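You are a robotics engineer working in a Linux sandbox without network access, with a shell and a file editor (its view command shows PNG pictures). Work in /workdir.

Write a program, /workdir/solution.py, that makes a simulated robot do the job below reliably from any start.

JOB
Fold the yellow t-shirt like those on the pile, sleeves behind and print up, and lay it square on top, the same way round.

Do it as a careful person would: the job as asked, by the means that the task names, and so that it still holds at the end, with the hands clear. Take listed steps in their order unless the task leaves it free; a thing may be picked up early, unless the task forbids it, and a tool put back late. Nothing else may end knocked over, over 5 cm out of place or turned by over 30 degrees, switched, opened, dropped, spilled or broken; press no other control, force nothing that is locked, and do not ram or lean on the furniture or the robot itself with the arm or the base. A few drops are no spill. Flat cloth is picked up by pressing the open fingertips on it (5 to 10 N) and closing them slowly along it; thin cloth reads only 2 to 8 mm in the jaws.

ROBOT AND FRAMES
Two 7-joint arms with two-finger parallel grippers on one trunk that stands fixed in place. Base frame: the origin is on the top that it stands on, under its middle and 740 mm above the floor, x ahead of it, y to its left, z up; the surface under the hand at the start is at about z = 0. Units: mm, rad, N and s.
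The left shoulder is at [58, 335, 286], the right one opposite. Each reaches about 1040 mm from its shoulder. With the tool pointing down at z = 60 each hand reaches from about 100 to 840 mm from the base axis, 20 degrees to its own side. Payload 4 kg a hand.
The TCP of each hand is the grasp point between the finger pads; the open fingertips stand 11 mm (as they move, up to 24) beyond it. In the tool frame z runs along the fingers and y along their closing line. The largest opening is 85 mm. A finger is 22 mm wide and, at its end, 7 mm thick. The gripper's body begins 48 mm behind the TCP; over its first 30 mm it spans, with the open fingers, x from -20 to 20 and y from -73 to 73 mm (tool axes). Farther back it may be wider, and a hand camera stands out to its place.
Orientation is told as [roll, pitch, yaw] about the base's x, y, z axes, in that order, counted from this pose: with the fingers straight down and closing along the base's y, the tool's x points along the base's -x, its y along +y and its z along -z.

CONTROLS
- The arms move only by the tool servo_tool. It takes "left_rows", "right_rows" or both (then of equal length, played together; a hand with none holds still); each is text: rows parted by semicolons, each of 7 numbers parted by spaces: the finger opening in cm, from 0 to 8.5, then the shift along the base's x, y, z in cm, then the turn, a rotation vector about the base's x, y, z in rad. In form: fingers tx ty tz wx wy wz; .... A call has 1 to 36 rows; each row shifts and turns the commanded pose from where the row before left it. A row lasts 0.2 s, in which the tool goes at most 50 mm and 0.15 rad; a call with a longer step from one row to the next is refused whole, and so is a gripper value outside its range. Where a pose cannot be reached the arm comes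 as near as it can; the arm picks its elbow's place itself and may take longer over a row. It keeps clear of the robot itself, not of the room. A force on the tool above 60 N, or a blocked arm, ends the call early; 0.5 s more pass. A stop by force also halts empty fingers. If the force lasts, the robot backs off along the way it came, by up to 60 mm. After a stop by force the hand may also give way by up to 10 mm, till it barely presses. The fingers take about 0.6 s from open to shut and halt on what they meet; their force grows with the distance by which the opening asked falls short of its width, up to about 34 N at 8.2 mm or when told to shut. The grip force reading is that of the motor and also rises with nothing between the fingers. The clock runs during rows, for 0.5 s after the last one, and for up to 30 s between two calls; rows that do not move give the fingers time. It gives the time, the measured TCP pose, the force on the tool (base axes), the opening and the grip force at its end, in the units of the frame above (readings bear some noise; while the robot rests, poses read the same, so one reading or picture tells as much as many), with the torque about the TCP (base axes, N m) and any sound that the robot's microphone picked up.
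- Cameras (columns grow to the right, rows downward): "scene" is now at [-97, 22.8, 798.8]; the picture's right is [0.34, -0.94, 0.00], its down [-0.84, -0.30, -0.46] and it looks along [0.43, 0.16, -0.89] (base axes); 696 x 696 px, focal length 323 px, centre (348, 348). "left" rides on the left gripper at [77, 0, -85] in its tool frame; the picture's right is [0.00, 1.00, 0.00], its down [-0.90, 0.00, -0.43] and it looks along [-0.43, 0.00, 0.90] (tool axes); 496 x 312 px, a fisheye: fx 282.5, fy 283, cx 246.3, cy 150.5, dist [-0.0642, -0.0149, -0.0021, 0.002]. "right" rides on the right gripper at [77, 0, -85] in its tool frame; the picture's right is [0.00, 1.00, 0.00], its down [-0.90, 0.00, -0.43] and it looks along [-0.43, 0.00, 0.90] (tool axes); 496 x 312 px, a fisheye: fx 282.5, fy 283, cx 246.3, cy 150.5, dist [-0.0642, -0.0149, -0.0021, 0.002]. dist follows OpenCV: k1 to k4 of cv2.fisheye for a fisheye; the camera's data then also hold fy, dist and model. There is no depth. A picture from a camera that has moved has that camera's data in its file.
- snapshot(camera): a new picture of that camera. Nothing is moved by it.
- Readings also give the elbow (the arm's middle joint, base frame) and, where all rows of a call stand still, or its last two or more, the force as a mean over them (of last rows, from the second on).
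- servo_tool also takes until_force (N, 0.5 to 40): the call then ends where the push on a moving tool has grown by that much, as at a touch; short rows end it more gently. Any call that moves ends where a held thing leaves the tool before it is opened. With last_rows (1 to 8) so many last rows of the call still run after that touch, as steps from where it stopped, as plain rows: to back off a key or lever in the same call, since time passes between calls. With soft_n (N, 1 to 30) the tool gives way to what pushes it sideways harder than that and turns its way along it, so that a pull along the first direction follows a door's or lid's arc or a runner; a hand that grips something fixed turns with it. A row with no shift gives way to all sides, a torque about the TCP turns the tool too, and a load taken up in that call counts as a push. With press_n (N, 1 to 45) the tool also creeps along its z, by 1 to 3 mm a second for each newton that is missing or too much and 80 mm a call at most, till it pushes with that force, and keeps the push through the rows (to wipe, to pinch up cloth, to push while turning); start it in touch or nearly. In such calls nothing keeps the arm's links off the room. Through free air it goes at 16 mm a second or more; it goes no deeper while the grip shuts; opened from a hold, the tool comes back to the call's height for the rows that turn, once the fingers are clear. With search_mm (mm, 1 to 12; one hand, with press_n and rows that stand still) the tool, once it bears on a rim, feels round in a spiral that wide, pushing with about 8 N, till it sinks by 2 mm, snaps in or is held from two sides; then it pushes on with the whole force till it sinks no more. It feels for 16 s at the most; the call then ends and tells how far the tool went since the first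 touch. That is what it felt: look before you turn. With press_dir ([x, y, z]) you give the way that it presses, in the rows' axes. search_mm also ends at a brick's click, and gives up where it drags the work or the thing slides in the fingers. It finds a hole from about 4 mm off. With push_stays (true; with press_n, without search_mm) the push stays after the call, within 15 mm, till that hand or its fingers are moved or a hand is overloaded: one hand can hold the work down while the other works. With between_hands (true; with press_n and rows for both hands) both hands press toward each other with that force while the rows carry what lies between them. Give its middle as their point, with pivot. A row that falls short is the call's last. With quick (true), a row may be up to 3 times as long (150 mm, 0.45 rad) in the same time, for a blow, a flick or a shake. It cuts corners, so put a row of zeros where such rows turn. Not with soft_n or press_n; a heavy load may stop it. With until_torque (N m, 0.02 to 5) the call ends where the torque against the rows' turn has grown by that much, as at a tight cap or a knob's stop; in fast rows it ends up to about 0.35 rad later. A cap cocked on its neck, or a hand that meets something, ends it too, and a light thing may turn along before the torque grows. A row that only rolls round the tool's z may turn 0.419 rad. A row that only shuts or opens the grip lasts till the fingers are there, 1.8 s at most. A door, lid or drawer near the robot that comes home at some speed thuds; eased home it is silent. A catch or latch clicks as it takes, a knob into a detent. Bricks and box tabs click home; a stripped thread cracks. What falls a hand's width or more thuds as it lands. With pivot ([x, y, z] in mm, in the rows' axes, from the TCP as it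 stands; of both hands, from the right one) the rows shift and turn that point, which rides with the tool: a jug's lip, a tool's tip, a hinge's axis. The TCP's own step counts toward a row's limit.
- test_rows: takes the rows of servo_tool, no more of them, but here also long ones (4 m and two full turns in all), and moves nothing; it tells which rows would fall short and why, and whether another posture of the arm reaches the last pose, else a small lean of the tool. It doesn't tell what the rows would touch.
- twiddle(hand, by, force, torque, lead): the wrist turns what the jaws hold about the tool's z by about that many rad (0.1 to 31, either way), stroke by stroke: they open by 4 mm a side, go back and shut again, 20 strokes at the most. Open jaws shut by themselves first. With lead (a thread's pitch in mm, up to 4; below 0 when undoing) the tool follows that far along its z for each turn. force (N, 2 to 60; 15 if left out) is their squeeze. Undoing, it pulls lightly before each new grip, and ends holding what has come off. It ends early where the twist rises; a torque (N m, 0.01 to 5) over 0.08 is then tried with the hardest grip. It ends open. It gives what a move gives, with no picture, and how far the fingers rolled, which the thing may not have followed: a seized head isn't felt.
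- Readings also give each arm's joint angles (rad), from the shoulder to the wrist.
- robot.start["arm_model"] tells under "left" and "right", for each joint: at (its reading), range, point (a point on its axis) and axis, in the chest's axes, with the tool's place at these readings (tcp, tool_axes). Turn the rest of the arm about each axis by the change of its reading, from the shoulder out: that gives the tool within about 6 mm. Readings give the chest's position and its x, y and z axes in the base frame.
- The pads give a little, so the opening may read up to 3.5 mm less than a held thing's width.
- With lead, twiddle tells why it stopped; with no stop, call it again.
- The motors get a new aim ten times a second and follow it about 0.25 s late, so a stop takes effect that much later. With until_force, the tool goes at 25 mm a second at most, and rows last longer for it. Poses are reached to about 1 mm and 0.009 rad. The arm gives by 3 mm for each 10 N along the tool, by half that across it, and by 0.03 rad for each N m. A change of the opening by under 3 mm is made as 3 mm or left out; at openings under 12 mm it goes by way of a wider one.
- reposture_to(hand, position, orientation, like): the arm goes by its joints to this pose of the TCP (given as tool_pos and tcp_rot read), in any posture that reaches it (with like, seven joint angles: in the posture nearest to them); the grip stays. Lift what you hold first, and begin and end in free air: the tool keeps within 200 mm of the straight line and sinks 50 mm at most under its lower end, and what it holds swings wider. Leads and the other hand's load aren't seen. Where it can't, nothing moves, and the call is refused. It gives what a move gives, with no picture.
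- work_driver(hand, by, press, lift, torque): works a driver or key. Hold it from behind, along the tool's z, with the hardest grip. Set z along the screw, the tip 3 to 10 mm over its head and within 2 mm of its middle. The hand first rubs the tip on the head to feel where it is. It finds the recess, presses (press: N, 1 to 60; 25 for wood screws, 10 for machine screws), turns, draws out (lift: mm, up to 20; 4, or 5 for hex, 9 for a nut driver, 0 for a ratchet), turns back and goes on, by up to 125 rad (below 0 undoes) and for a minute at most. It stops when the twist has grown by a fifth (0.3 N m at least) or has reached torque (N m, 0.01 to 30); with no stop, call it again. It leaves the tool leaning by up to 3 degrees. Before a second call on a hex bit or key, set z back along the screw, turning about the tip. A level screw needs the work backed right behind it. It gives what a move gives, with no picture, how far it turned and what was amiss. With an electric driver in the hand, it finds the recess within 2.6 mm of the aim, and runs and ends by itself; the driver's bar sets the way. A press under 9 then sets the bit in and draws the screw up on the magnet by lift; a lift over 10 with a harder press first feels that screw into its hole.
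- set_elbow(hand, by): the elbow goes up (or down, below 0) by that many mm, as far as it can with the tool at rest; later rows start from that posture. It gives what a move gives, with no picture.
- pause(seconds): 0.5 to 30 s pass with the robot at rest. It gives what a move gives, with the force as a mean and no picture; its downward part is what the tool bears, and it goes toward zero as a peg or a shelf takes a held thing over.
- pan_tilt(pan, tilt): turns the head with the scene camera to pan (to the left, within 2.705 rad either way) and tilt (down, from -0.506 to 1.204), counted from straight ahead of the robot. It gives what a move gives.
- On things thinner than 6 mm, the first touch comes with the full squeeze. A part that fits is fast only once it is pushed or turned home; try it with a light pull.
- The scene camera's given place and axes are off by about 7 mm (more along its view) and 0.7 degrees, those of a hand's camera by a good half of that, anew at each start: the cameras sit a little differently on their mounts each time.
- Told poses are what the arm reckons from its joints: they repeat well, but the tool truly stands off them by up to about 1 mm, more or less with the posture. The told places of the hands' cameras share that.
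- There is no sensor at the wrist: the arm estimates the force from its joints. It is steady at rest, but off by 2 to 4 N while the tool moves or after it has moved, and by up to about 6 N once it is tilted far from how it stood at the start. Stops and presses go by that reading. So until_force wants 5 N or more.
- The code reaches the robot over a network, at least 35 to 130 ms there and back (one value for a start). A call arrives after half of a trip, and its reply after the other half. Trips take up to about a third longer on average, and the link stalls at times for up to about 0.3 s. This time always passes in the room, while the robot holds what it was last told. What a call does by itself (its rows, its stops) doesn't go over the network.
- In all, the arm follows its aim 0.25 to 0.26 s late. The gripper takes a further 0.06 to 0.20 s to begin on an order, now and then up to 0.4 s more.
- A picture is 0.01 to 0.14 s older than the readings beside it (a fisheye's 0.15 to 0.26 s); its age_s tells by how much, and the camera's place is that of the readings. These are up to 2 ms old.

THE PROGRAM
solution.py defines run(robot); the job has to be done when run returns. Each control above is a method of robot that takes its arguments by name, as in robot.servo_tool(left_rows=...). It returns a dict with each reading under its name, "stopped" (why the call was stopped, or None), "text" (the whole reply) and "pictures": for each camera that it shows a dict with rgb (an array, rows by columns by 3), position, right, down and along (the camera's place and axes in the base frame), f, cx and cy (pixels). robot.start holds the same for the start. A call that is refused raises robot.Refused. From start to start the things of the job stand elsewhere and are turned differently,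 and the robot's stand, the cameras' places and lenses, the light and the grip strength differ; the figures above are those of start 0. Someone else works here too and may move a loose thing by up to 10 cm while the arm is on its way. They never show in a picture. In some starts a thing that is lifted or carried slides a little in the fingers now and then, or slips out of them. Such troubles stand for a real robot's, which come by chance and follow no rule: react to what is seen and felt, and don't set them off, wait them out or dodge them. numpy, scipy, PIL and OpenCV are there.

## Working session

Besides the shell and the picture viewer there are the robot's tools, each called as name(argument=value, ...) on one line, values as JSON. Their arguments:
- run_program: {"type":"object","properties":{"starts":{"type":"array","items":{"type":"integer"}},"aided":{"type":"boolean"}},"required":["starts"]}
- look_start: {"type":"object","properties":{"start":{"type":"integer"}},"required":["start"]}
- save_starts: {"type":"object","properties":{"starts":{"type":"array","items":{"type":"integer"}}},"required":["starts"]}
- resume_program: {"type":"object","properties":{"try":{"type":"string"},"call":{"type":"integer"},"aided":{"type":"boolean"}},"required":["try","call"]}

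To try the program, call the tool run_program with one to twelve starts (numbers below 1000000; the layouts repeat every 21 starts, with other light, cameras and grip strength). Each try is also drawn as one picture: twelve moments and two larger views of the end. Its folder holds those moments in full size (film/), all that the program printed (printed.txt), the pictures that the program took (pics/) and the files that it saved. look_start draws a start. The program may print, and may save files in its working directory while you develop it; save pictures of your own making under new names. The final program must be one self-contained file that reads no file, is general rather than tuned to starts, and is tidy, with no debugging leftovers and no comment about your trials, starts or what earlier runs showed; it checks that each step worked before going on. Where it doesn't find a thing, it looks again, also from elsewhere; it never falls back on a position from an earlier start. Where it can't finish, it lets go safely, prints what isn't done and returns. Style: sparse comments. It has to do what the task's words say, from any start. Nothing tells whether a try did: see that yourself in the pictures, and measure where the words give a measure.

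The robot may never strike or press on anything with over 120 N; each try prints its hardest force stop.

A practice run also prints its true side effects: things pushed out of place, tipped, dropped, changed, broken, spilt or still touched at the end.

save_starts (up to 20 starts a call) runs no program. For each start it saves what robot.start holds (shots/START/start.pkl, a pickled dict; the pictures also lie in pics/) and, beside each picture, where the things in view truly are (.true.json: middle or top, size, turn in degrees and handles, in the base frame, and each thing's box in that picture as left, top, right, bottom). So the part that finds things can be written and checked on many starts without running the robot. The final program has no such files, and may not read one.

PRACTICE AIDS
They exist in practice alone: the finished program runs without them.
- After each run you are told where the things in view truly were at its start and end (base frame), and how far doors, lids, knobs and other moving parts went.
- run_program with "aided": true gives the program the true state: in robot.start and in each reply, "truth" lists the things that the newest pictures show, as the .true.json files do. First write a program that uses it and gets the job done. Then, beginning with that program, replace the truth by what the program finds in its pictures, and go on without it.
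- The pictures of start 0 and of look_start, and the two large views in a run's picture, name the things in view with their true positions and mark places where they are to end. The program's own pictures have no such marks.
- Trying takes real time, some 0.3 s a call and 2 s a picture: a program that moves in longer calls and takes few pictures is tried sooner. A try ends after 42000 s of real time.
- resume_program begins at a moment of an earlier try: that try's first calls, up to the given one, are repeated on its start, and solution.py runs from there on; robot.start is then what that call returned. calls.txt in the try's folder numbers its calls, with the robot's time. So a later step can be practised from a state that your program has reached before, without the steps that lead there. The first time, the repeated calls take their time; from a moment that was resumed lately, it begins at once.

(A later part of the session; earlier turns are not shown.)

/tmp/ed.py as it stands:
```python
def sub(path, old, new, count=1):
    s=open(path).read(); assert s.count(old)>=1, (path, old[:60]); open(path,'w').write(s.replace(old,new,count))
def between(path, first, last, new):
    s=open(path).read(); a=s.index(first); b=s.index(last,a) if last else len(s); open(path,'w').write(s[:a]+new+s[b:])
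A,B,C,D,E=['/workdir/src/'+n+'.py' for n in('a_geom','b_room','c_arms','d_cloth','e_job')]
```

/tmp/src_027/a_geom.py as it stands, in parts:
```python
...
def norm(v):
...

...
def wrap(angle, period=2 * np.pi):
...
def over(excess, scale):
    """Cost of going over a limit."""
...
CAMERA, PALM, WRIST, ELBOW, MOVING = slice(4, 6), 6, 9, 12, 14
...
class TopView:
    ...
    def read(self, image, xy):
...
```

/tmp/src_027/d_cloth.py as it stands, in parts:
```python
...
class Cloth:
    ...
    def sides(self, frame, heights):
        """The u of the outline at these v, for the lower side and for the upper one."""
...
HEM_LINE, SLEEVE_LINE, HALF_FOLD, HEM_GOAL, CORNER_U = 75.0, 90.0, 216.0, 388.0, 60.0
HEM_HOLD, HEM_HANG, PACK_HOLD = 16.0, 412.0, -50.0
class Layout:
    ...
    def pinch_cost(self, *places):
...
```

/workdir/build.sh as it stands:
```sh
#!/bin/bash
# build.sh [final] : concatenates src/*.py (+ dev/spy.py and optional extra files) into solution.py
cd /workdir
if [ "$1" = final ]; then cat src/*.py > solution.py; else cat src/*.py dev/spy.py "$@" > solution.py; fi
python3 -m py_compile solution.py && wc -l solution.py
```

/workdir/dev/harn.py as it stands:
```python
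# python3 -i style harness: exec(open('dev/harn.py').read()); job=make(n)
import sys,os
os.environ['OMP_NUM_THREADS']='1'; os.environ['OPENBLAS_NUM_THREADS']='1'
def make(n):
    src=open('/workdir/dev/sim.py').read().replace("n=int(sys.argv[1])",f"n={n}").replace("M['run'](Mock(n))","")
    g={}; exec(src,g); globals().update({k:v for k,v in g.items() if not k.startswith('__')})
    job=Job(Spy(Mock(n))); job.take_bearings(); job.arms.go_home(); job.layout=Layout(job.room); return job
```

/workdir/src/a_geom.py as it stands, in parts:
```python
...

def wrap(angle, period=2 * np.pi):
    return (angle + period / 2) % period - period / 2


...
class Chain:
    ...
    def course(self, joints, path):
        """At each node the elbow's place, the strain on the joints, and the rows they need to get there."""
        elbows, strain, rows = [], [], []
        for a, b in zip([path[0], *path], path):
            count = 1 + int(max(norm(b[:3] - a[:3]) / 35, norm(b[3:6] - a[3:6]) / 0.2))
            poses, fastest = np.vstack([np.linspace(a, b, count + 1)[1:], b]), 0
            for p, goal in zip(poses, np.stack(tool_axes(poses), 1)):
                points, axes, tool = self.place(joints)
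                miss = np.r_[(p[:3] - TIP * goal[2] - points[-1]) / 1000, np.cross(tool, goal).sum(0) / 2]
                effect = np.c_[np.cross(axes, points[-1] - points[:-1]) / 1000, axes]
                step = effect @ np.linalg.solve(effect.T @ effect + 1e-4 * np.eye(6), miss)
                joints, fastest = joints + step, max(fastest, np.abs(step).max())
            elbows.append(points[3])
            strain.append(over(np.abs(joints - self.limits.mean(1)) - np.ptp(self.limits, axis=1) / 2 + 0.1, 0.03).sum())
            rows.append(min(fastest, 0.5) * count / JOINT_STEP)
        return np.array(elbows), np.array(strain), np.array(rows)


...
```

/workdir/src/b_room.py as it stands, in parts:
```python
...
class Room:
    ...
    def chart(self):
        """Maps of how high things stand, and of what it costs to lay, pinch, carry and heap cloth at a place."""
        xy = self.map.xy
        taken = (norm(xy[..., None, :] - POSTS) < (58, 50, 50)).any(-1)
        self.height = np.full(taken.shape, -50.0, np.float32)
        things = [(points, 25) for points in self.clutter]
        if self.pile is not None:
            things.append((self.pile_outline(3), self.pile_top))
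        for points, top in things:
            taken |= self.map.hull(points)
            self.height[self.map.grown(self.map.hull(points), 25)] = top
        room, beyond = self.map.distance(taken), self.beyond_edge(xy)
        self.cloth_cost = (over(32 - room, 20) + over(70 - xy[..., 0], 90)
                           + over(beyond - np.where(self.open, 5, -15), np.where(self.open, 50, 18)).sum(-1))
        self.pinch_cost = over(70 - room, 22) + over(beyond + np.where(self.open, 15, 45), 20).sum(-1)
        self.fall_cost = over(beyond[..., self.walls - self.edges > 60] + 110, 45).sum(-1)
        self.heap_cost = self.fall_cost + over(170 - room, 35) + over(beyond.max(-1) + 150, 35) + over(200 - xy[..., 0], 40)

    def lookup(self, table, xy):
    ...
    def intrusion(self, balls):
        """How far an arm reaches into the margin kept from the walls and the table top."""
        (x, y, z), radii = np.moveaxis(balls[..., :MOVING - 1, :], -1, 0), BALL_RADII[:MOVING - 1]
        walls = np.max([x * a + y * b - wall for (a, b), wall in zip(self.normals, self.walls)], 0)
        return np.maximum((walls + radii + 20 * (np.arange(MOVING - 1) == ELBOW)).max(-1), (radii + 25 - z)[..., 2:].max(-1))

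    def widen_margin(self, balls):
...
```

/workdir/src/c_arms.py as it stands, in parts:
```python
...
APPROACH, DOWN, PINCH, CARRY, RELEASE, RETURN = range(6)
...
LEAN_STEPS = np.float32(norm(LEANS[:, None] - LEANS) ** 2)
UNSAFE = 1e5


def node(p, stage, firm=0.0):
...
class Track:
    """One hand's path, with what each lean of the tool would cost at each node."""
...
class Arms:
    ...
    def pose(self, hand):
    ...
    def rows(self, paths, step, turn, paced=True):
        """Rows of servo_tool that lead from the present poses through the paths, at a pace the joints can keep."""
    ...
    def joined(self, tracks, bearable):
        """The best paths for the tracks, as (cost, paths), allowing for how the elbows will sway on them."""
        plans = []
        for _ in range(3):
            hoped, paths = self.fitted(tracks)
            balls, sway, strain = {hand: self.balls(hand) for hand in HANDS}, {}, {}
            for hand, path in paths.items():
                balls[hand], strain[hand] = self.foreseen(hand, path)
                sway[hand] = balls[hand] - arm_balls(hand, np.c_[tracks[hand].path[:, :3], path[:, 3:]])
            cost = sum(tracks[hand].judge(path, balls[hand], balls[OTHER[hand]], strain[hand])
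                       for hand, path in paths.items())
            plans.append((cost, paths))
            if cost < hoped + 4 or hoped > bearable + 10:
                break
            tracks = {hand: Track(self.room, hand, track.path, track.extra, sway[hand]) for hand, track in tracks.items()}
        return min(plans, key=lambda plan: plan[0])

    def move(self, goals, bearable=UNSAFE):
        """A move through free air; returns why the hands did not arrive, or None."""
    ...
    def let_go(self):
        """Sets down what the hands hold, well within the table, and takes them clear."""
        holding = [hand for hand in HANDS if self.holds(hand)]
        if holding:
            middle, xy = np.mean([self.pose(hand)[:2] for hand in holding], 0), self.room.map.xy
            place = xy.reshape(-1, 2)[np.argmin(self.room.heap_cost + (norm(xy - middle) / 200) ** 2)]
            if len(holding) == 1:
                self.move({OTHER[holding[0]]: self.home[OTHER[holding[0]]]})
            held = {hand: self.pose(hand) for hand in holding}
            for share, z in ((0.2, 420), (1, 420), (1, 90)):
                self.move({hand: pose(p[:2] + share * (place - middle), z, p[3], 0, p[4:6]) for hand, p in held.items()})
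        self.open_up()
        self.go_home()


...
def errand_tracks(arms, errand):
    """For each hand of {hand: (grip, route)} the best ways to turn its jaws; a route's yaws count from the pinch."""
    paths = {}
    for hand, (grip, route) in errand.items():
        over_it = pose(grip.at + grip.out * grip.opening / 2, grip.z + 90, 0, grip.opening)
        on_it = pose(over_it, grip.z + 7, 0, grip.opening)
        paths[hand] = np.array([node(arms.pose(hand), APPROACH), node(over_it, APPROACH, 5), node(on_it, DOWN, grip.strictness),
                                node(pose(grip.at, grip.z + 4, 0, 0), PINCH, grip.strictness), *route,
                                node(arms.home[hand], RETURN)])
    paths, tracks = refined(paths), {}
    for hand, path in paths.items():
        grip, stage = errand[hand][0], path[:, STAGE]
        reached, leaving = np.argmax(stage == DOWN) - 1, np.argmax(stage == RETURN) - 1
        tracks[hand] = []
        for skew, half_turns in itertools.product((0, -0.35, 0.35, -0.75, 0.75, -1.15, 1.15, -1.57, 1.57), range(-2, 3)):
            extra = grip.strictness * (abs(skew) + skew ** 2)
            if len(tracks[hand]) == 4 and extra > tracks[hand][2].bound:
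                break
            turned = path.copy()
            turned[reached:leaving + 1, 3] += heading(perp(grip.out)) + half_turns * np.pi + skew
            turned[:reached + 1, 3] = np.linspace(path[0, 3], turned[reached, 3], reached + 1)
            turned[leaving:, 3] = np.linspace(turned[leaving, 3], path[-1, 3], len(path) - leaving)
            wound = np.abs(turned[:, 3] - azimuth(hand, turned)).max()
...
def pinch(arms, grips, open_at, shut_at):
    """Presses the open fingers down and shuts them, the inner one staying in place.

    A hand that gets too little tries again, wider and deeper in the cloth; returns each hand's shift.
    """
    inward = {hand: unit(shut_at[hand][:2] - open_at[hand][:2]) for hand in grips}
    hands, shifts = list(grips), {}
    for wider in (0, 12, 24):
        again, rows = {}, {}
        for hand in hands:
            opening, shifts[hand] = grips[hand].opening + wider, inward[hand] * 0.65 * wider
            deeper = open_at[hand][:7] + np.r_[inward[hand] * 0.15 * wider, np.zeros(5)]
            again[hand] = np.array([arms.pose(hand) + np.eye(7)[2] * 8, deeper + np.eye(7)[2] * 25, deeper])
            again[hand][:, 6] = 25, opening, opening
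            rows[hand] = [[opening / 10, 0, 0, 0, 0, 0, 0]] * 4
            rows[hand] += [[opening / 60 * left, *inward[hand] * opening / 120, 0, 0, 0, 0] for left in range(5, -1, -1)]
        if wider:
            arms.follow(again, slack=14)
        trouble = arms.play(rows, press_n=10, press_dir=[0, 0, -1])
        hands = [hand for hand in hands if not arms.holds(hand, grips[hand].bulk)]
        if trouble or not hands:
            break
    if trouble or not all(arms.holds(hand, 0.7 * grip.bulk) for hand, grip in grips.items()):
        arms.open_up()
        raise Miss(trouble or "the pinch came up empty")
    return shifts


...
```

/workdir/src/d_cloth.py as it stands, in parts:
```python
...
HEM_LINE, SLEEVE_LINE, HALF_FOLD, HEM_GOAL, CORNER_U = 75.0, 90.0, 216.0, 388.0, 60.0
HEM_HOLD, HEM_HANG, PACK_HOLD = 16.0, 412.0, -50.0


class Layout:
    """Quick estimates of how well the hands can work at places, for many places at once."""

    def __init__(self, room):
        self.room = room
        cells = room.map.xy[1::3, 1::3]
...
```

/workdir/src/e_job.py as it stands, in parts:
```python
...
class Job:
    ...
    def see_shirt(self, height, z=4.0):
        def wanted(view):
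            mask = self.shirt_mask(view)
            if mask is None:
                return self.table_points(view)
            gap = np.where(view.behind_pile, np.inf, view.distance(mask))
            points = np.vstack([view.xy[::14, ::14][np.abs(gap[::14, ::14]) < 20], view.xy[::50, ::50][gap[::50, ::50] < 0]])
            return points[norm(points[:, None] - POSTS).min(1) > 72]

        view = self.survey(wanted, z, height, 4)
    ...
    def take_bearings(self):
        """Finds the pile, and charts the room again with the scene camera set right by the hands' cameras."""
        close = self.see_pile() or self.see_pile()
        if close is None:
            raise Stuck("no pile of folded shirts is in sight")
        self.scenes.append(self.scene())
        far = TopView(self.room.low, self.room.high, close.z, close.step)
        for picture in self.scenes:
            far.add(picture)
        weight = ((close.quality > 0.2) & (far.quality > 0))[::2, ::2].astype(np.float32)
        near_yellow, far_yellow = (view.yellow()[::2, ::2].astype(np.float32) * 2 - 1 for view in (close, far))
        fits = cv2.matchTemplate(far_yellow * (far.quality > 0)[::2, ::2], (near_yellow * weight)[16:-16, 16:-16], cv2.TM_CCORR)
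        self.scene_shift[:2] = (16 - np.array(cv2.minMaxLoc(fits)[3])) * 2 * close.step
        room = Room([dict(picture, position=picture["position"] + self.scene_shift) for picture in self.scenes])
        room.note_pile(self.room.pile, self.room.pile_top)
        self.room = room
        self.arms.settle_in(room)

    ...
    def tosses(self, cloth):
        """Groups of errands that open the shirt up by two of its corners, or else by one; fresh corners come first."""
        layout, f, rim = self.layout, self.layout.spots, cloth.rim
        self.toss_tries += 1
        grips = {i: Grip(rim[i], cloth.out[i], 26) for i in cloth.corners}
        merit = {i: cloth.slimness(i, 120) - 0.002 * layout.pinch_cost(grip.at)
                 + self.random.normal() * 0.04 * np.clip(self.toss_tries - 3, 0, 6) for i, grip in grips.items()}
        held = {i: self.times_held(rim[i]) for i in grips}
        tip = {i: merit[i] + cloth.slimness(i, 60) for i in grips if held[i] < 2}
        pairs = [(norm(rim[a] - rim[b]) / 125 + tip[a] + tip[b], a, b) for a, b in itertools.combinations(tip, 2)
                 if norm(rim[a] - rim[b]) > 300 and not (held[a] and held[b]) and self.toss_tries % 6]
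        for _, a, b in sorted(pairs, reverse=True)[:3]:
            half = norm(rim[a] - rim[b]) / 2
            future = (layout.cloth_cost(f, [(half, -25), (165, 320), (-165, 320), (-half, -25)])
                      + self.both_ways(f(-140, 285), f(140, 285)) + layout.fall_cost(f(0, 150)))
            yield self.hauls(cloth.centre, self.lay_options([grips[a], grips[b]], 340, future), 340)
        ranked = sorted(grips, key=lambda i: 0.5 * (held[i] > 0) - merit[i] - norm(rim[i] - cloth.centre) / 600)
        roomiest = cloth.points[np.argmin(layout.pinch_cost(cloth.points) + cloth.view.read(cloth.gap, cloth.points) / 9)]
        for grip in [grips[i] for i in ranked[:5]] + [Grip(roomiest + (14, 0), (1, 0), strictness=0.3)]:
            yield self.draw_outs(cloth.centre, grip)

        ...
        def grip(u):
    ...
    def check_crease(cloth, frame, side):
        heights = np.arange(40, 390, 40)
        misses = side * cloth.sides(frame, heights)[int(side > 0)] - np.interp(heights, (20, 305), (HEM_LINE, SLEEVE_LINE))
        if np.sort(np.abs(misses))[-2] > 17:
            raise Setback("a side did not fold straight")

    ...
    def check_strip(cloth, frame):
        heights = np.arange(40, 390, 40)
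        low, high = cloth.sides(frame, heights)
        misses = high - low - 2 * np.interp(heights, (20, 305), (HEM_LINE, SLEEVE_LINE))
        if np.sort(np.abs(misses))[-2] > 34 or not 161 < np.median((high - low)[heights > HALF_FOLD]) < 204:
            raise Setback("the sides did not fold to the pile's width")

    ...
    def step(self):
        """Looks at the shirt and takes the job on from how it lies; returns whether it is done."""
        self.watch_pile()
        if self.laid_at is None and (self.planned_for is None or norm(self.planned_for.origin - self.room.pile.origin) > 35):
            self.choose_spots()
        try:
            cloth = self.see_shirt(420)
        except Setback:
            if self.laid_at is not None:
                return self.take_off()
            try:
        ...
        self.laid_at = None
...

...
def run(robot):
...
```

```bash
cd /workdir && cat > /tmp/e28.py <<'EOF'
exec(open('/tmp/ed.py').read())
sub(A, '''def wrap(angle, period=2 * np.pi):
    return (angle + period / 2) % period - period / 2''', '''def wrap(angle):
    return (angle + np.pi) % (2 * np.pi) - np.pi''')
sub(A, '''            strain.append(over(np.abs(joints - self.limits.mean(1)) - np.ptp(self.limits, axis=1) / 2 + 0.1, 0.03).sum())
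''', '''            spare = np.minimum(joints - self.limits[:, 0], self.limits[:, 1] - joints)
            strain.append(over(0.1 - spare, 0.03).sum())
''')
sub(B, '''        self.heap_cost = self.fall_cost + over(170 - room, 35) + over(beyond.max(-1) + 150, 35) + over(200 - xy[..., 0], 40)
''', '''        self.heap_cost = (self.fall_cost + over(170 - room, 35) + over(beyond.max(-1) + 150, 35)
                          + over(200 - xy[..., 0], 40))
''')
sub(B, '''        return np.maximum((walls + radii + 20 * (np.arange(MOVING - 1) == ELBOW)).max(-1), (radii + 25 - z)[..., 2:].max(-1))
''', '''        margins = radii + 20 * (np.arange(MOVING - 1) == ELBOW)
        return np.maximum((walls + margins).max(-1), (radii + 25 - z)[..., 2:].max(-1))
''')
sub(C, '''            tracks = {hand: Track(self.room, hand, track.path, track.extra, sway[hand]) for hand, track in tracks.items()}
''', '''            tracks = {hand: Track(self.room, hand, old.path, old.extra, sway[hand]) for hand, old in tracks.items()}
''')
sub(C, '''                self.move({hand: pose(p[:2] + share * (place - middle), z, p[3], 0, p[4:6]) for hand, p in held.items()})
''', '''                shift = share * (place - middle)
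                self.move({hand: pose(p[:2] + shift, z, p[3], 0, p[4:6]) for hand, p in held.items()})
''')
sub(C, '''        paths[hand] = np.array([node(arms.pose(hand), APPROACH), node(over_it, APPROACH, 5), node(on_it, DOWN, grip.strictness),
                                node(pose(grip.at, grip.z + 4, 0, 0), PINCH, grip.strictness), *route,
                                node(arms.home[hand], RETURN)])
''', '''        shut = pose(grip.at, grip.z + 4, 0, 0)
        paths[hand] = np.array([node(arms.pose(hand), APPROACH), node(over_it, APPROACH, 5),
                                node(on_it, DOWN, grip.strictness), node(shut, PINCH, grip.strictness),
                                *route, node(arms.home[hand], RETURN)])
''')
sub(C, '''itertools.product((0, -0.35, 0.35, -0.75, 0.75, -1.15, 1.15, -1.57, 1.57), range(-2, 3)):''', '''itertools.product(SKEWS, range(-2, 3)):''')
sub(C, '''UNSAFE = 1e5
''', '''SKEWS = 0, -0.35, 0.35, -0.75, 0.75, -1.15, 1.15, -1.57, 1.57
UNSAFE = 1e5
''')
sub(C, '''            rows[hand] = [[opening / 10, 0, 0, 0, 0, 0, 0]] * 4
            rows[hand] += [[opening / 60 * left, *inward[hand] * opening / 120, 0, 0, 0, 0] for left in range(5, -1, -1)]
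''', '''            shutting = [[opening / 60 * left, *inward[hand] * opening / 120, 0, 0, 0, 0] for left in range(5, -1, -1)]
            rows[hand] = [[opening / 10, 0, 0, 0, 0, 0, 0]] * 4 + shutting
''')
sub(E, '''            points = np.vstack([view.xy[::14, ::14][np.abs(gap[::14, ::14]) < 20], view.xy[::50, ::50][gap[::50, ::50] < 0]])
''', '''            points = np.vstack([view.xy[::14, ::14][np.abs(gap[::14, ::14]) < 20],
                                view.xy[::50, ::50][gap[::50, ::50] < 0]])
''')
sub(E, '''        fits = cv2.matchTemplate(far_yellow * (far.quality > 0)[::2, ::2], (near_yellow * weight)[16:-16, 16:-16], cv2.TM_CCORR)
''', '''        fits = cv2.matchTemplate(far_yellow * (far.quality > 0)[::2, ::2], (near_yellow * weight)[16:-16, 16:-16],
                                 cv2.TM_CCORR)
''')
sub(E, '''        misses = side * cloth.sides(frame, heights)[int(side > 0)] - np.interp(heights, (20, 305), (HEM_LINE, SLEEVE_LINE))
''', '''        misses = side * cloth.sides(frame, heights)[int(side > 0)] - crease_line(heights)
''')
sub(E, '''        misses = high - low - 2 * np.interp(heights, (20, 305), (HEM_LINE, SLEEVE_LINE))
''', '''        misses = high - low - 2 * crease_line(heights)
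''')
sub(D, '''HEM_HOLD, HEM_HANG, PACK_HOLD = 16.0, 412.0, -50.0

''', '''HEM_HOLD, HEM_HANG, PACK_HOLD = 16.0, 412.0, -50.0


def crease_line(heights):
    """How far from the middle the long creases are to run."""
    return np.interp(heights, (20, 305), (HEM_LINE, SLEEVE_LINE))

''')
sub(E, '''        if self.laid_at is None and (self.planned_for is None or norm(self.planned_for.origin - self.room.pile.origin) > 35):
''', '''        outdated = self.planned_for is None or norm(self.planned_for.origin - self.room.pile.origin) > 35
        if outdated and self.laid_at is None:
''')
EOF
python3 /tmp/e28.py; awk 'length>120 {print FILENAME": "FNR}' src/*.py; ./build.sh dev/x7.py; timeout 400 python3 /tmp/c.py | tail -14
```

```text
src/e_job.py: 223
1938 solution.py
 [ 3.7  -0.52 -2.77 -0.48 -0.03 -0.06 -0.15  3.7  -1.27  0.8  -0.5  -0.03  0.    0.05]
 [ 3.7  -0.52 -2.77 -0.49 -0.02 -0.06 -0.15  3.7  -1.27  0.8  -0.5  -0.03  0.    0.05]]
0.017502546310424805
[[ 448.  369.  200.  326. -529.  186.]
 [ 448.  369.  200.  294. -478.  172.]
 [ 448.  369.  200.  262. -426.  159.]
 [ 435.  286.  186.  229. -374.  147.]
 [ 423.  203.  172.  228. -320.  133.]
 [ 410.  120.  159.  206. -247.  124.]
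 [ 397.   37.  145.  152. -189.  109.]
 [ 384.  -46.  131.  114. -168.   94.]
 [ 371. -129.  121.  114. -168.   94.]
 [ 359. -213.  109.  114. -168.   94.]
 [ 346. -296.   94.  114. -168.   94.]]
```

```bash
cd /workdir && cat > /tmp/e28b.py <<'EOF'
exec(open('/tmp/ed.py').read())
sub(E, '''        roomiest = cloth.points[np.argmin(layout.pinch_cost(cloth.points) + cloth.view.read(cloth.gap, cloth.points) / 9)]
''', '''        cramped = layout.pinch_cost(cloth.points) + cloth.view.read(cloth.gap, cloth.points) / 9
        roomiest = cloth.points[cramped.argmin()]
''')
EOF
python3 /tmp/e28b.py; awk 'length>120 {print FILENAME": "FNR}' src/*.py; ./build.sh; cat dev/simall.sh; timeout 420 dev/simall.sh 4 5; pkill -f dev/sim.py; for n in 4 5; do grep -c . /tmp/m_start$n/log.txt; grep -A12 Traceback /tmp/m_start$n/log.txt | head -30; grep -v "test:" /tmp/m_start$n/log.txt | cut -c1-160 | tail -12; done
```

```text
1924 solution.py
#!/bin/bash
cd /workdir; export OMP_NUM_THREADS=1 OPENBLAS_NUM_THREADS=1
echo "$@" | tr ' ' '\n' | xargs -P2 -n1 python3 dev/sim.py
python3 dev/sum.py m "$@"
1552
  [1661] t=2622.1 (416) 6 l:[ 344 -130  109] y0.7 q7 -0.6 l[-0.1 -0.1] el36 w24.0 F0 r:[200 -93 108] y-1.3 q7 -1.6 l[ 0.1 -0. ] el7 w24.0 F0 
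  [1662] t=2626.0 (416) 17q l:[382 550 200] y-0.0 q7 0.2 l[-0.  0.] el34 w85.0 F0 r:[ 402 -517  200] y0.0 q7 0.2 l[0. 0.] el45 w85.0 F0 
  [1663] repos left q3 0.43 -> 0.00 
  [1664] repos right q3 0.53 -> 0.00 
  [1666] t=2631.9 (417) 11q l:[244 -18 285] y0.0 q7 -0.1 l[ 0.1 -0.2] el32 w85.0 F0 
  [1668] t=2634.6 (417) 11q l:[382 550 200] y0.0 q7 -0.0 l[-0. -0.] el7 w85.0 F0 
SHIRT 87_shirt call 1668 t=2634.6 centre [298.4 -11. ] area 39 up False
  [1670] t=2637.9 (418) 14q l:[ 274 -266  255] y0.0 q7 -0.3 l[ 0.1 -0.2] el100 w85.0 F0 
  [1672] t=2639.4 (418) 5q l:[ 234 -127  255] y0.0 q7 -0.3 l[ 0.1 -0.2] el92 w85.0 F0 
  [1674] t=2641.9 (418) 10q l:[382 550 200] y0.0 q7 0.0 l[-0. -0.] el3 w85.0 F0 
PILE [ 258.1 -255.2] 358.0 match 0.36 r 89.8
== stackings call 1674
1552
  [1559] t=2733.1 (417) 12 l:[412 -82 457] y0.6 q7 -0.6 l[ 0.2 -0.2] el13 w4.0 F0 r:[152   4 457] y-1.6 q7 -1.7 l[0. 0.] el43 w4.0 F0 
  [1560] t=2737.8 (417) 21 l:[ 560 -184  457] y1.9 q7 -1.8 l[ 0.4 -0.5] el2 w4.0 F0 r:[ 423 -421  457] y1.3 q7 1.4 l[-0.  0.] el11 w4.0 F0 
  [1561] t=2741.7 (417) 17 l:[164  45  10] y2.3 q7 -2.2 l[ 0. -0.] el2 w4.0 F0 r:[  35 -197   16] y-0.7 q7 -0.1 l[-0.5 -0.4] el89 w4.0 F0 
  [1562] t=2743.6 (417) 7 l:[133  63  98] y2.4 q7 -2.3 l[0. 0.] el5 w24.0 F0 r:[   4 -179  107] y-0.9 q7 -0.0 l[-0.5 -0.2] el88 w24.0 F0 
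  [1563] t=2747.5 (417) 17q l:[402 517 200] y-0.0 q7 0.2 l[0. 0.] el56 w85.0 F0 r:[ 382 -550  200] y-0.0 q7 0.1 l[-0.  0.] el20 w85.0 F0 
  [1564] repos left q3 0.63 -> 0.00 
  [1567] t=2752.0 (418) 12q l:[269 -90 305] y0.0 q7 -0.1 l[ 0.2 -0.4] el36 w85.0 F0 
  [1569] t=2753.5 (419) 5q l:[247 -34 305] y-0.0 q7 -0.3 l[ 0. -0.] el98 w85.0 F0 
  [1571] t=2756.0 (419) 10q l:[402 517 200] y-0.0 q7 -0.1 l[0. 0.] el23 w85.0 F0 
SHIRT 92_shirt call 1571 t=2756.0 centre [ 265.3 -165.5] area 148 up False
  fit [ 74.7 -63.3] -28.1 miss -3..2
  fit [ 74.7 -63.3] -28.1 miss -3..2
```

```bash
cd /workdir && ./build.sh final && rm -rf /tmp/src_028 && cp -r src /tmp/src_028 && cp solution.py /tmp/solution_028.py && python3 -m pyflakes solution.py 2>/dev/null; grep -n "open(\|pickle\|truth" solution.py | head; pgrep -fa sim.py
```

```text
1807 solution.py
```

run_program(starts=[1000,1001,1002,1003,1004,1005,1006,1007,1008,1009,1010,1011])

```text
start 1000: the program ran to its end; ended at 3255 s after 1473 calls; force stops 0; side effects: none; picture: runs/028_start1000/film.png
truly, at the start (base frame, mm): yellow souvenir t-shirt middle [278.0, 80.0, 26.0], its own corners (two of the hem, then the upper outer ends) [[295.0, 71.0, 1.0], [269.0, 133.0, 1.0], [252.0, 171.0, 5.0], [333.0, -2.0, 1.0]], the middle of its top edge [293.0, 194.0, 1.0], 24% lying open; folded yellow t-shirt middle [264.0, -134.0, 31.0], turned -105.0 degrees; folded yellow t-shirt middle [259.0, -142.0, 10.0], turned -108.0 degrees; cord bracelet bundle middle [570.0, -210.0, 17.0], turned -84.0 degrees
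truly, at the end (base frame, mm): yellow souvenir t-shirt middle [254.0, -133.0, 55.0], its own corners (two of the hem, then the upper outer ends) [[354.0, -117.0, 43.0], [317.0, -199.0, 47.0], [276.0, -185.0, 56.0], [305.0, -101.0, 54.0]], the middle of its top edge [363.0, -173.0, 43.0], 26% lying open; cord bracelet bundle middle [570.0, -370.0, 17.0], turned -98.0 degrees; cord bracelet bundle middle [570.0, -210.0, 17.0], turned -84.0 degrees; folded yellow t-shirt middle [263.0, -134.0, 31.0], turned -105.0 degrees; folded yellow t-shirt middle [259.0, -142.0, 10.0], turned -108.0 degrees
The shirt does not lie square on the pile; folding it anew.
The shirt does not lie square on the pile; folding it anew.
The shirt does not lie square on the pile; folding it anew.
The shirt does not lie square on the pile; folding it anew.
The shirt does not lie square on the pile; folding it anew.
The shirt does not lie square on the pile; folding it anew.
The shirt is not neatly folded on the pile: it lies there, but not square

start 1001: the program ran to its end; ended at 511 s after 250 calls; force stops 0; side effects: none; picture: runs/028_start1001/film.png
truly, at the start (base frame, mm): yellow souvenir t-shirt middle [255.0, 95.0, 26.0], its own corners (two of the hem, then the upper outer ends) [[240.0, 107.0, 1.0], [252.0, 41.0, 1.0], [260.0, 0.0, 5.0], [218.0, 186.0, 1.0]], the middle of its top edge [215.0, -13.0, 1.0], 24% lying open; folded yellow t-shirt middle [296.0, 380.0, 31.0], turned 75.0 degrees; folded yellow t-shirt middle [300.0, 388.0, 10.0], turned 72.0 degrees
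truly, at the end (base frame, mm): yellow souvenir t-shirt middle [318.0, 371.0, 54.0], its own corners (two of the hem, then the upper outer ends) [[218.0, 361.0, 53.0], [246.0, 438.0, 57.0], [316.0, 392.0, 54.0], [285.0, 395.0, 60.0]], the middle of its top edge [212.0, 409.0, 43.0], 28% lying open; folded yellow t-shirt middle [296.0, 380.0, 31.0], turned 75.0 degrees; folded yellow t-shirt middle [300.0, 388.0, 10.0], turned 72.0 degrees

start 1002: the program ran to its end; ended at 867 s after 406 calls; force stops 0; side effects: none; picture: runs/028_start1002/film.png
truly, at the start (base frame, mm): yellow souvenir t-shirt middle [256.0, 249.0, 26.0], its own corners (two of the hem, then the upper outer ends) [[237.0, 252.0, 1.0], [282.0, 203.0, 1.0], [311.0, 172.0, 5.0], [176.0, 308.0, 1.0]], the middle of its top edge [280.0, 137.0, 1.0], 24% lying open; folded yellow t-shirt middle [288.0, 517.0, 31.0], turned 87.0 degrees; folded yellow t-shirt middle [289.0, 529.0, 10.0], turned 84.0 degrees
truly, at the end (base frame, mm): yellow souvenir t-shirt middle [306.0, 514.0, 54.0], its own corners (two of the hem, then the upper outer ends) [[206.0, 473.0, 49.0], [219.0, 581.0, 43.0], [289.0, 540.0, 48.0], [245.0, 505.0, 52.0]], the middle of its top edge [196.0, 517.0, 43.0], 27% lying open; folded yellow t-shirt middle [288.0, 517.0, 31.0], turned 87.0 degrees; folded yellow t-shirt middle [289.0, 529.0, 10.0], turned 84.0 degrees
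Trying again: a hand fell short
Trying again: the cloth slipped out

start 1003: the program ran to its end; ended at 3735 s after 1541 calls; force stops 0; side effects: none; picture: runs/028_start1003/film.png
truly, at the start (base frame, mm): yellow souvenir t-shirt middle [228.0, 211.0, 26.0], its own corners (two of the hem, then the upper outer ends) [[242.0, 198.0, 1.0], [233.0, 264.0, 1.0], [227.0, 306.0, 5.0], [260.0, 118.0, 1.0]], the middle of its top edge [273.0, 317.0, 1.0], 24% lying open; cord bracelet bundle middle [520.0, -160.0, 17.0], turned -84.0 degrees; folded yellow t-shirt middle [177.0, -148.0, 31.0], turned -88.0 degrees; folded yellow t-shirt middle [176.0, -156.0, 10.0], turned -91.0 degrees
truly, at the end (base frame, mm): yellow souvenir t-shirt middle [151.0, -146.0, 59.0], its own corners (two of the hem, then the upper outer ends) [[219.0, -130.0, 43.0], [222.0, -188.0, 43.0], [184.0, -172.0, 54.0], [209.0, -132.0, 54.0]], the middle of its top edge [283.0, -145.0, 43.0], 27% lying open; cord bracelet bundle middle [520.0, -320.0, 17.0], turned -98.0 degrees; cord bracelet bundle middle [520.0, -160.0, 17.0], turned -84.0 degrees; folded yellow t-shirt middle [176.0, -151.0, 31.0], turned -89.0 degrees; folded yellow t-shirt middle [176.0, -156.0, 10.0], turned -91.0 degrees
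The shirt does not lie square on the pile; folding it anew.
The shirt does not lie square on the pile; folding it anew.
Trying again: the lower half did not fold straight
The shirt does not lie square on the pile; folding it anew.
The shirt does not lie square on the pile; folding it anew.
Trying again: the lower half did not fold straight
The shirt is not neatly folded on the pile: it lies there, but not square

start 1004: the program ran to its end; ended at 1555 s after 690 calls; force stops 0; side effects: none; picture: runs/028_start1004/film.png
truly, at the start (base frame, mm): yellow souvenir t-shirt middle [257.0, 118.0, 26.0], its own corners (two of the hem, then the upper outer ends) [[238.0, 121.0, 1.0], [283.0, 72.0, 1.0], [312.0, 41.0, 5.0], [177.0, 176.0, 1.0]], the middle of its top edge [281.0, 6.0, 1.0], 24% lying open; folded yellow t-shirt middle [286.0, 404.0, 31.0], turned 106.0 degrees; folded yellow t-shirt middle [284.0, 408.0, 10.0], turned 104.0 degrees
truly, at the end (base frame, mm): yellow souvenir t-shirt middle [298.0, 415.0, 53.0], its own corners (two of the hem, then the upper outer ends) [[232.0, 353.0, 50.0], [193.0, 435.0, 44.0], [256.0, 390.0, 47.0], [253.0, 420.0, 54.0]], the middle of its top edge [188.0, 371.0, 43.0], 28% lying open; folded yellow t-shirt middle [286.0, 404.0, 31.0], turned 106.0 degrees; folded yellow t-shirt middle [284.0, 408.0, 10.0], turned 104.0 degrees
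The shirt does not lie square on the pile; folding it anew.
Trying again: a side did not fold straight

start 1005: the program ran to its end; ended at 914 s after 404 calls; force stops 0; side effects: none; picture: runs/028_start1005/film.png
truly, at the start (base frame, mm): yellow souvenir t-shirt middle [127.0, 113.0, 26.0], its own corners (two of the hem, then the upper outer ends) [[108.0, 113.0, 1.0], [159.0, 70.0, 1.0], [192.0, 44.0, 5.0], [40.0, 159.0, 1.0]], the middle of its top edge [166.0, 5.0, 1.0], 24% lying open; folded yellow t-shirt middle [293.0, 411.0, 31.0], turned 90.0 degrees; folded yellow t-shirt middle [294.0, 421.0, 10.0], turned 87.0 degrees
truly, at the end (base frame, mm): yellow souvenir t-shirt middle [308.0, 409.0, 55.0], its own corners (two of the hem, then the upper outer ends) [[230.0, 381.0, 49.0], [240.0, 435.0, 46.0], [248.0, 423.0, 56.0], [243.0, 418.0, 53.0]], the middle of its top edge [186.0, 416.0, 43.0], 28% lying open; folded yellow t-shirt middle [293.0, 411.0, 31.0], turned 90.0 degrees; folded yellow t-shirt middle [294.0, 421.0, 10.0], turned 87.0 degrees
Trying again: stopped in row 2 (left hand): the arm was blocked (forearm on something outside); the commanded pose is now the measured one
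Trying again: a side did not fold straight

start 1006: the program ran to its end; ended at 417 s after 231 calls; force stops 0; side effects: none; picture: runs/028_start1006/film.png
truly, at the start (base frame, mm): yellow souvenir t-shirt middle [283.0, -197.0, 26.0], its own corners (two of the hem, then the upper outer ends) [[300.0, -204.0, 1.0], [268.0, -146.0, 1.0], [247.0, -109.0, 5.0], [347.0, -272.0, 1.0]], the middle of its top edge [285.0, -82.0, 1.0], 24% lying open; cord bracelet bundle middle [570.0, -510.0, 17.0], turned -84.0 degrees; folded yellow t-shirt middle [242.0, -519.0, 31.0], turned -117.0 degrees; folded yellow t-shirt middle [235.0, -521.0, 10.0], turned -119.0 degrees; cord bracelet bundle middle [570.0, -670.0, 17.0], turned -98.0 degrees
truly, at the end (base frame, mm): yellow souvenir t-shirt middle [234.0, -509.0, 54.0], its own corners (two of the hem, then the upper outer ends) [[320.0, -532.0, 50.0], [294.0, -593.0, 47.0], [261.0, -532.0, 51.0], [273.0, -488.0, 51.0]], the middle of its top edge [334.0, -552.0, 43.0], 27% lying open; folded yellow t-shirt middle [242.0, -519.0, 31.0], turned -117.0 degrees; folded yellow t-shirt middle [235.0, -521.0, 10.0], turned -119.0 degrees; cord bracelet bundle middle [570.0, -510.0, 17.0], turned -84.0 degrees; cord bracelet bundle middle [570.0, -670.0, 17.0], turned -98.0 degrees

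start 1007: the program ran to its end; ended at 430 s after 207 calls; force stops 0; side effects: none; picture: runs/028_start1007/film.png
truly, at the start (base frame, mm): yellow souvenir t-shirt middle [218.0, 147.0, 26.0], its own corners (two of the hem, then the upper outer ends) [[235.0, 138.0, 1.0], [208.0, 200.0, 1.0], [191.0, 238.0, 5.0], [275.0, 66.0, 1.0]], the middle of its top edge [232.0, 261.0, 1.0], 24% lying open; folded yellow t-shirt middle [248.0, -177.0, 31.0], turned -90.0 degrees; folded yellow t-shirt middle [247.0, -187.0, 10.0], turned -93.0 degrees; cord bracelet bundle middle [570.0, -210.0, 17.0], turned -84.0 degrees
truly, at the end (base frame, mm): yellow souvenir t-shirt middle [236.0, -167.0, 54.0], its own corners (two of the hem, then the upper outer ends) [[312.0, -125.0, 45.0], [318.0, -206.0, 46.0], [259.0, -201.0, 56.0], [275.0, -102.0, 54.0]], the middle of its top edge [359.0, -170.0, 43.0], 29% lying open; cord bracelet bundle middle [570.0, -370.0, 17.0], turned -98.0 degrees; cord bracelet bundle middle [570.0, -210.0, 17.0], turned -84.0 degrees; folded yellow t-shirt middle [248.0, -177.0, 31.0], turned -90.0 degrees; folded yellow t-shirt middle [247.0, -187.0, 10.0], turned -93.0 degrees

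start 1008: the program ran to its end; ended at 1885 s after 907 calls; force stops 0; side effects: none; picture: runs/028_start1008/film.png
truly, at the start (base frame, mm): yellow souvenir t-shirt middle [248.0, 100.0, 26.0], its own corners (two of the hem, then the upper outer ends) [[232.0, 111.0, 1.0], [252.0, 47.0, 1.0], [264.0, 7.0, 5.0], [201.0, 187.0, 1.0]], the middle of its top edge [221.0, -12.0, 1.0], 24% lying open; folded yellow t-shirt middle [257.0, 441.0, 31.0], turned 99.0 degrees; folded yellow t-shirt middle [255.0, 444.0, 10.0], turned 96.0 degrees
truly, at the end (base frame, mm): yellow souvenir t-shirt middle [282.0, 439.0, 53.0], its own corners (two of the hem, then the upper outer ends) [[188.0, 376.0, 48.0], [178.0, 462.0, 62.0], [245.0, 465.0, 51.0], [252.0, 421.0, 51.0]], the middle of its top edge [174.0, 428.0, 53.0], 26% lying open; folded yellow t-shirt middle [257.0, 442.0, 31.0], turned 99.0 degrees; folded yellow t-shirt middle [255.0, 444.0, 10.0], turned 96.0 degrees
The shirt does not lie square on the pile; folding it anew.
Trying again: a side did not fold straight
Trying again: the pinch came up empty
The shirt does not lie square on the pile; folding it anew.
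Trying again: a side did not fold straight

start 1009: the program ran to its end; ended at 804 s after 367 calls; force stops 0; side effects: none; picture: runs/028_start1009/film.png
truly, at the start (base frame, mm): yellow souvenir t-shirt middle [273.0, 201.0, 26.0], its own corners (two of the hem, then the upper outer ends) [[288.0, 189.0, 1.0], [271.0, 254.0, 1.0], [259.0, 294.0, 5.0], [317.0, 112.0, 1.0]], the middle of its top edge [303.0, 312.0, 1.0], 23% lying open; folded yellow t-shirt middle [255.0, -113.0, 31.0], turned -118.0 degrees; folded yellow t-shirt middle [248.0, -115.0, 10.0], turned -121.0 degrees; cord bracelet bundle middle [570.0, -110.0, 17.0], turned -84.0 degrees
truly, at the end (base frame, mm): yellow souvenir t-shirt middle [254.0, -119.0, 54.0], its own corners (two of the hem, then the upper outer ends) [[342.0, -127.0, 46.0], [294.0, -180.0, 59.0], [269.0, -170.0, 51.0], [296.0, -110.0, 53.0]], the middle of its top edge [358.0, -170.0, 38.0], 27% lying open; cord bracelet bundle middle [570.0, -270.0, 17.0], turned -98.0 degrees; cord bracelet bundle middle [570.0, -110.0, 17.0], turned -84.0 degrees; folded yellow t-shirt middle [255.0, -114.0, 31.0], turned -118.0 degrees; folded yellow t-shirt middle [248.0, -115.0, 10.0], turned -121.0 degrees

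start 1010: the program ran to its end; ended at 2468 s after 1119 calls; force stops 0; side effects: none; picture: runs/028_start1010/film.png
truly, at the start (base frame, mm): yellow souvenir t-shirt middle [298.0, 232.0, 26.0], its own corners (two of the hem, then the upper outer ends) [[315.0, 224.0, 1.0], [288.0, 285.0, 1.0], [270.0, 323.0, 5.0], [356.0, 152.0, 1.0]], the middle of its top edge [311.0, 347.0, 1.0], 24% lying open; folded yellow t-shirt middle [245.0, -82.0, 31.0], turned -70.0 degrees; folded yellow t-shirt middle [247.0, -88.0, 10.0], turned -73.0 degrees; cord bracelet bundle middle [570.0, -110.0, 17.0], turned -84.0 degrees; cord bracelet bundle middle [570.0, -270.0, 17.0], turned -98.0 degrees
truly, at the end (base frame, mm): yellow souvenir t-shirt middle [241.0, -81.0, 55.0], its own corners (two of the hem, then the upper outer ends) [[299.0, -16.0, 51.0], [330.0, -86.0, 48.0], [275.0, -98.0, 51.0], [242.0, -30.0, 53.0]], the middle of its top edge [347.0, -48.0, 43.0], 27% lying open; cord bracelet bundle middle [570.0, -270.0, 17.0], turned -98.0 degrees; cord bracelet bundle middle [570.0, -110.0, 17.0], turned -84.0 degrees; folded yellow t-shirt middle [245.0, -82.0, 31.0], turned -70.0 degrees; folded yellow t-shirt middle [247.0, -88.0, 10.0], turned -73.0 degrees
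Trying again: a side did not fold straight
Trying again: a hand fell short
The shirt does not lie square on the pile; folding it anew.
Trying again: a hand fell short
Trying again: a hand fell short
Trying again: a side did not fold straight

start 1011: the program ran to its end; ended at 2747 s after 1177 calls; force stops 0; side effects: none; picture: runs/028_start1011/film.png
truly, at the start (base frame, mm): yellow souvenir t-shirt middle [179.0, -191.0, 26.0], its own corners (two of the hem, then the upper outer ends) [[195.0, -181.0, 1.0], [129.0, -171.0, 1.0], [87.0, -165.0, 5.0], [278.0, -186.0, 1.0]], the middle of its top edge [89.0, -118.0, 1.0], 24% lying open; folded yellow t-shirt middle [412.0, -424.0, 31.0], turned -18.0 degrees; folded yellow t-shirt middle [421.0, -430.0, 10.0], turned -21.0 degrees; cord bracelet bundle middle [693.0, -170.0, 17.0], turned -39.0 degrees
truly, at the end (base frame, mm): yellow souvenir t-shirt middle [412.0, -444.0, 56.0], its own corners (two of the hem, then the upper outer ends) [[385.0, -349.0, 45.0], [502.0, -383.0, 47.0], [430.0, -389.0, 65.0], [421.0, -404.0, 47.0]], the middle of its top edge [444.0, -337.0, 43.0], 28% lying open; folded yellow t-shirt middle [412.0, -425.0, 31.0], turned -18.0 degrees; folded yellow t-shirt middle [421.0, -430.0, 10.0], turned -21.0 degrees
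The shirt does not lie square on the pile; folding it anew.
Trying again: a side did not fold straight
The shirt does not lie square on the pile; folding it anew.
Trying again: stopped in row 3 (right hand): the held thing left the tool; the commanded pose is now the measured one
Trying again: stopped in row 4 (right hand): the held thing left the tool; the commanded pose is now the measured one
Trying again: a side did not fold straight
Trying again: a side did not fold straight
The shirt does not lie square on the pile; folding it anew.
```

```bash
cd /workdir; ls runs/028_start1000 runs/028_start1000/film; ls runs/028_start1000/pics | wc -l; ls runs/028_start1000/pics | tail -8; head -30 runs/028_start1000/calls.txt | cut -c1-200; cat dev/ends.py; cat dev/faults.py
```

```text
runs/028_start1000:
calls.txt
film
film.png
pics
printed.txt
solution.py

runs/028_start1000/film:
00_0s.png
01_1387s.png
02_1857s.png
03_2207s.png
04_2462s.png
05_2640s.png
06_2813s.png
07_2938s.png
08_3011s.png
09_3078s.png
10_3159s.png
11_3255s.png
564
989_scene.json
989_scene.png
990_scene.json
990_scene.png
992_right.json
992_right.png
994_right.json
994_right.png
1 4.1 s servo_tool
2 6.5 s reposture_to
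3 6.6 s snapshot
4 9.2 s servo_tool
5 9.3 s snapshot
6 10.9 s servo_tool
7 11.0 s snapshot
8 13.3 s servo_tool
9 13.5 s snapshot
10 14.1 s snapshot
11 16.3 s servo_tool
12 21.1 s test_rows
13 24.2 s test_rows
14 28.2 s test_rows
15 28.5 s test_rows
16 31.9 s test_rows
17 35.3 s test_rows
18 35.6 s test_rows
19 36.0 s test_rows
20 39.5 s test_rows
21 42.7 s test_rows
22 43.7 s test_rows
23 44.1 s test_rows
24 44.4 s test_rows
25 47.4 s test_rows
26 50.5 s test_rows
27 53.5 s test_rows
28 57.6 s test_rows
29 58.4 s test_rows
30 58.9 s test_rows
exec(open('/workdir/dev/recs.py').read())
ims=[]; sc=float(sys.argv[1])
for f in sys.argv[3:]:
    r,c=load(f); v=c.view; pile=Frame(*r['frame']); t=r['truth']; q=r['pile']
    U,V=np.meshgrid(np.arange(-140,140,1/sc),np.arange(185,-115,-1/sc)); P=v.pixel(pile.world(np.stack([U,V],-1))).astype('f4')
    im=cv2.remap(r['rgb'][...,::-1].copy(),P[...,0],P[...,1],cv2.INTER_CUBIC); px=lambda p:((pile.local(np.array(p,float)[...,:2])-(-140,185))*(sc,-sc)).round().astype('i4')
    cv2.polylines(im,[px(c.rim)],True,(0,0,255),1)
    if t and q:
        F=Frame(q['centre'][:2],np.radians(q['yaw']+90)); cv2.polylines(im,[px(F.world([(-94.5,-114.5),(94.5,-114.5),(94.5,114.5),(-94.5,114.5)]))],True,(255,255,255),1)
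        for k,p in enumerate(t['own_corners']+[t['neck']]+t['corners']): cv2.circle(im,tuple(px(p).tolist()),3,([(0,0,255)]*2+[(255,255,0)]*2+[(255,255,255)]+[(0,0,0)]*4)[k],-1)
    cv2.putText(im,f.split('start')[1][:-8],(3,14),0,.5,(255,255,255),1); ims.append(im)
cols=int(sys.argv[2])
while len(ims)%cols: ims.append(ims[0]*0)
cv2.imwrite('/workdir/v/a.png',np.vstack([np.hstack(ims[i:i+cols]) for i in range(0,len(ims),cols)]))
exec(open('/workdir/dev/recs.py').read())
for f in sorted(sum((glob.glob(f'/workdir/runs/{a}*/*_end.pkl') for a in sys.argv[1:]),[])):
    r,c=load(f); v=c.view; pile=Frame(*r['frame']); t=r['truth']; q=r['pile']
    ps=[p for p in find_packs(v) if norm(p[1].origin-pile.origin)<120]
    if not ps or not t or 'before' not in r: continue
    o=ps[0][1].origin; n=find_neck(v,Frame(o,pile.angle)); F=Frame(q['centre'][:2],np.radians(q['yaw']+90))
    n=n[0] if isinstance(n,tuple) else n
    tries, dark = grid(np.arange(-8, 9, 2), np.arange(-15, 8, 1.5), np.arange(-0.4, 0.41, 0.02)), v.seams()
    def darkness(lines,d=dark):
        half = np.vstack([along_line(line, 3) for line in lines])
        marks = np.vstack([half, half * (-1, 1)]) + tries[:, None, :2]
        return v.read(d, Frame(o, pile.angle + tries[:, 2:]).world(marks))
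    a,b=darkness(COLLAR_SEAMS),darkness(COLLAR_RIBS); k=np.argmax(a.sum(1)-.5*b.sum(1)); sc=(a[k].mean()-b[k].mean())/np.r_[a[k],b[k]].std()
    own=Frame(o,heading(n-o)); rim=c.rim; B=np.zeros_like(c.mask); P=v.pixel(r['before']).round().astype(int); B[P[:,1],P[:,0]]=1; B=closed(B,2)
    bp=own.local(rim[v.read(v.distance(B),rim)>6]); pl=pile.local(rim)-(0,36)
    e=lambda x:np.round(x).astype(int).tolist()
    ext=lambda x:e([x[:,0].min(),x[:,0].max(),x[:,1].min(),x[:,1].max()]) if len(x) else []
    print(f.split('start')[1][:-8],f'sc {sc:.2f}','own',ext(bp),'rim',ext(pl),'print',e(pile.local(o)),round(ps[0][2]),'neck',e(pile.local(n)-(0,36)),'a',round(np.degrees(wrap(own.angle-pile.angle))),'| T',ext(F.local(np.array(t['corners'])[:,:2])),e(F.local(np.array(t['neck'][:2]))),t['top_z'])
```

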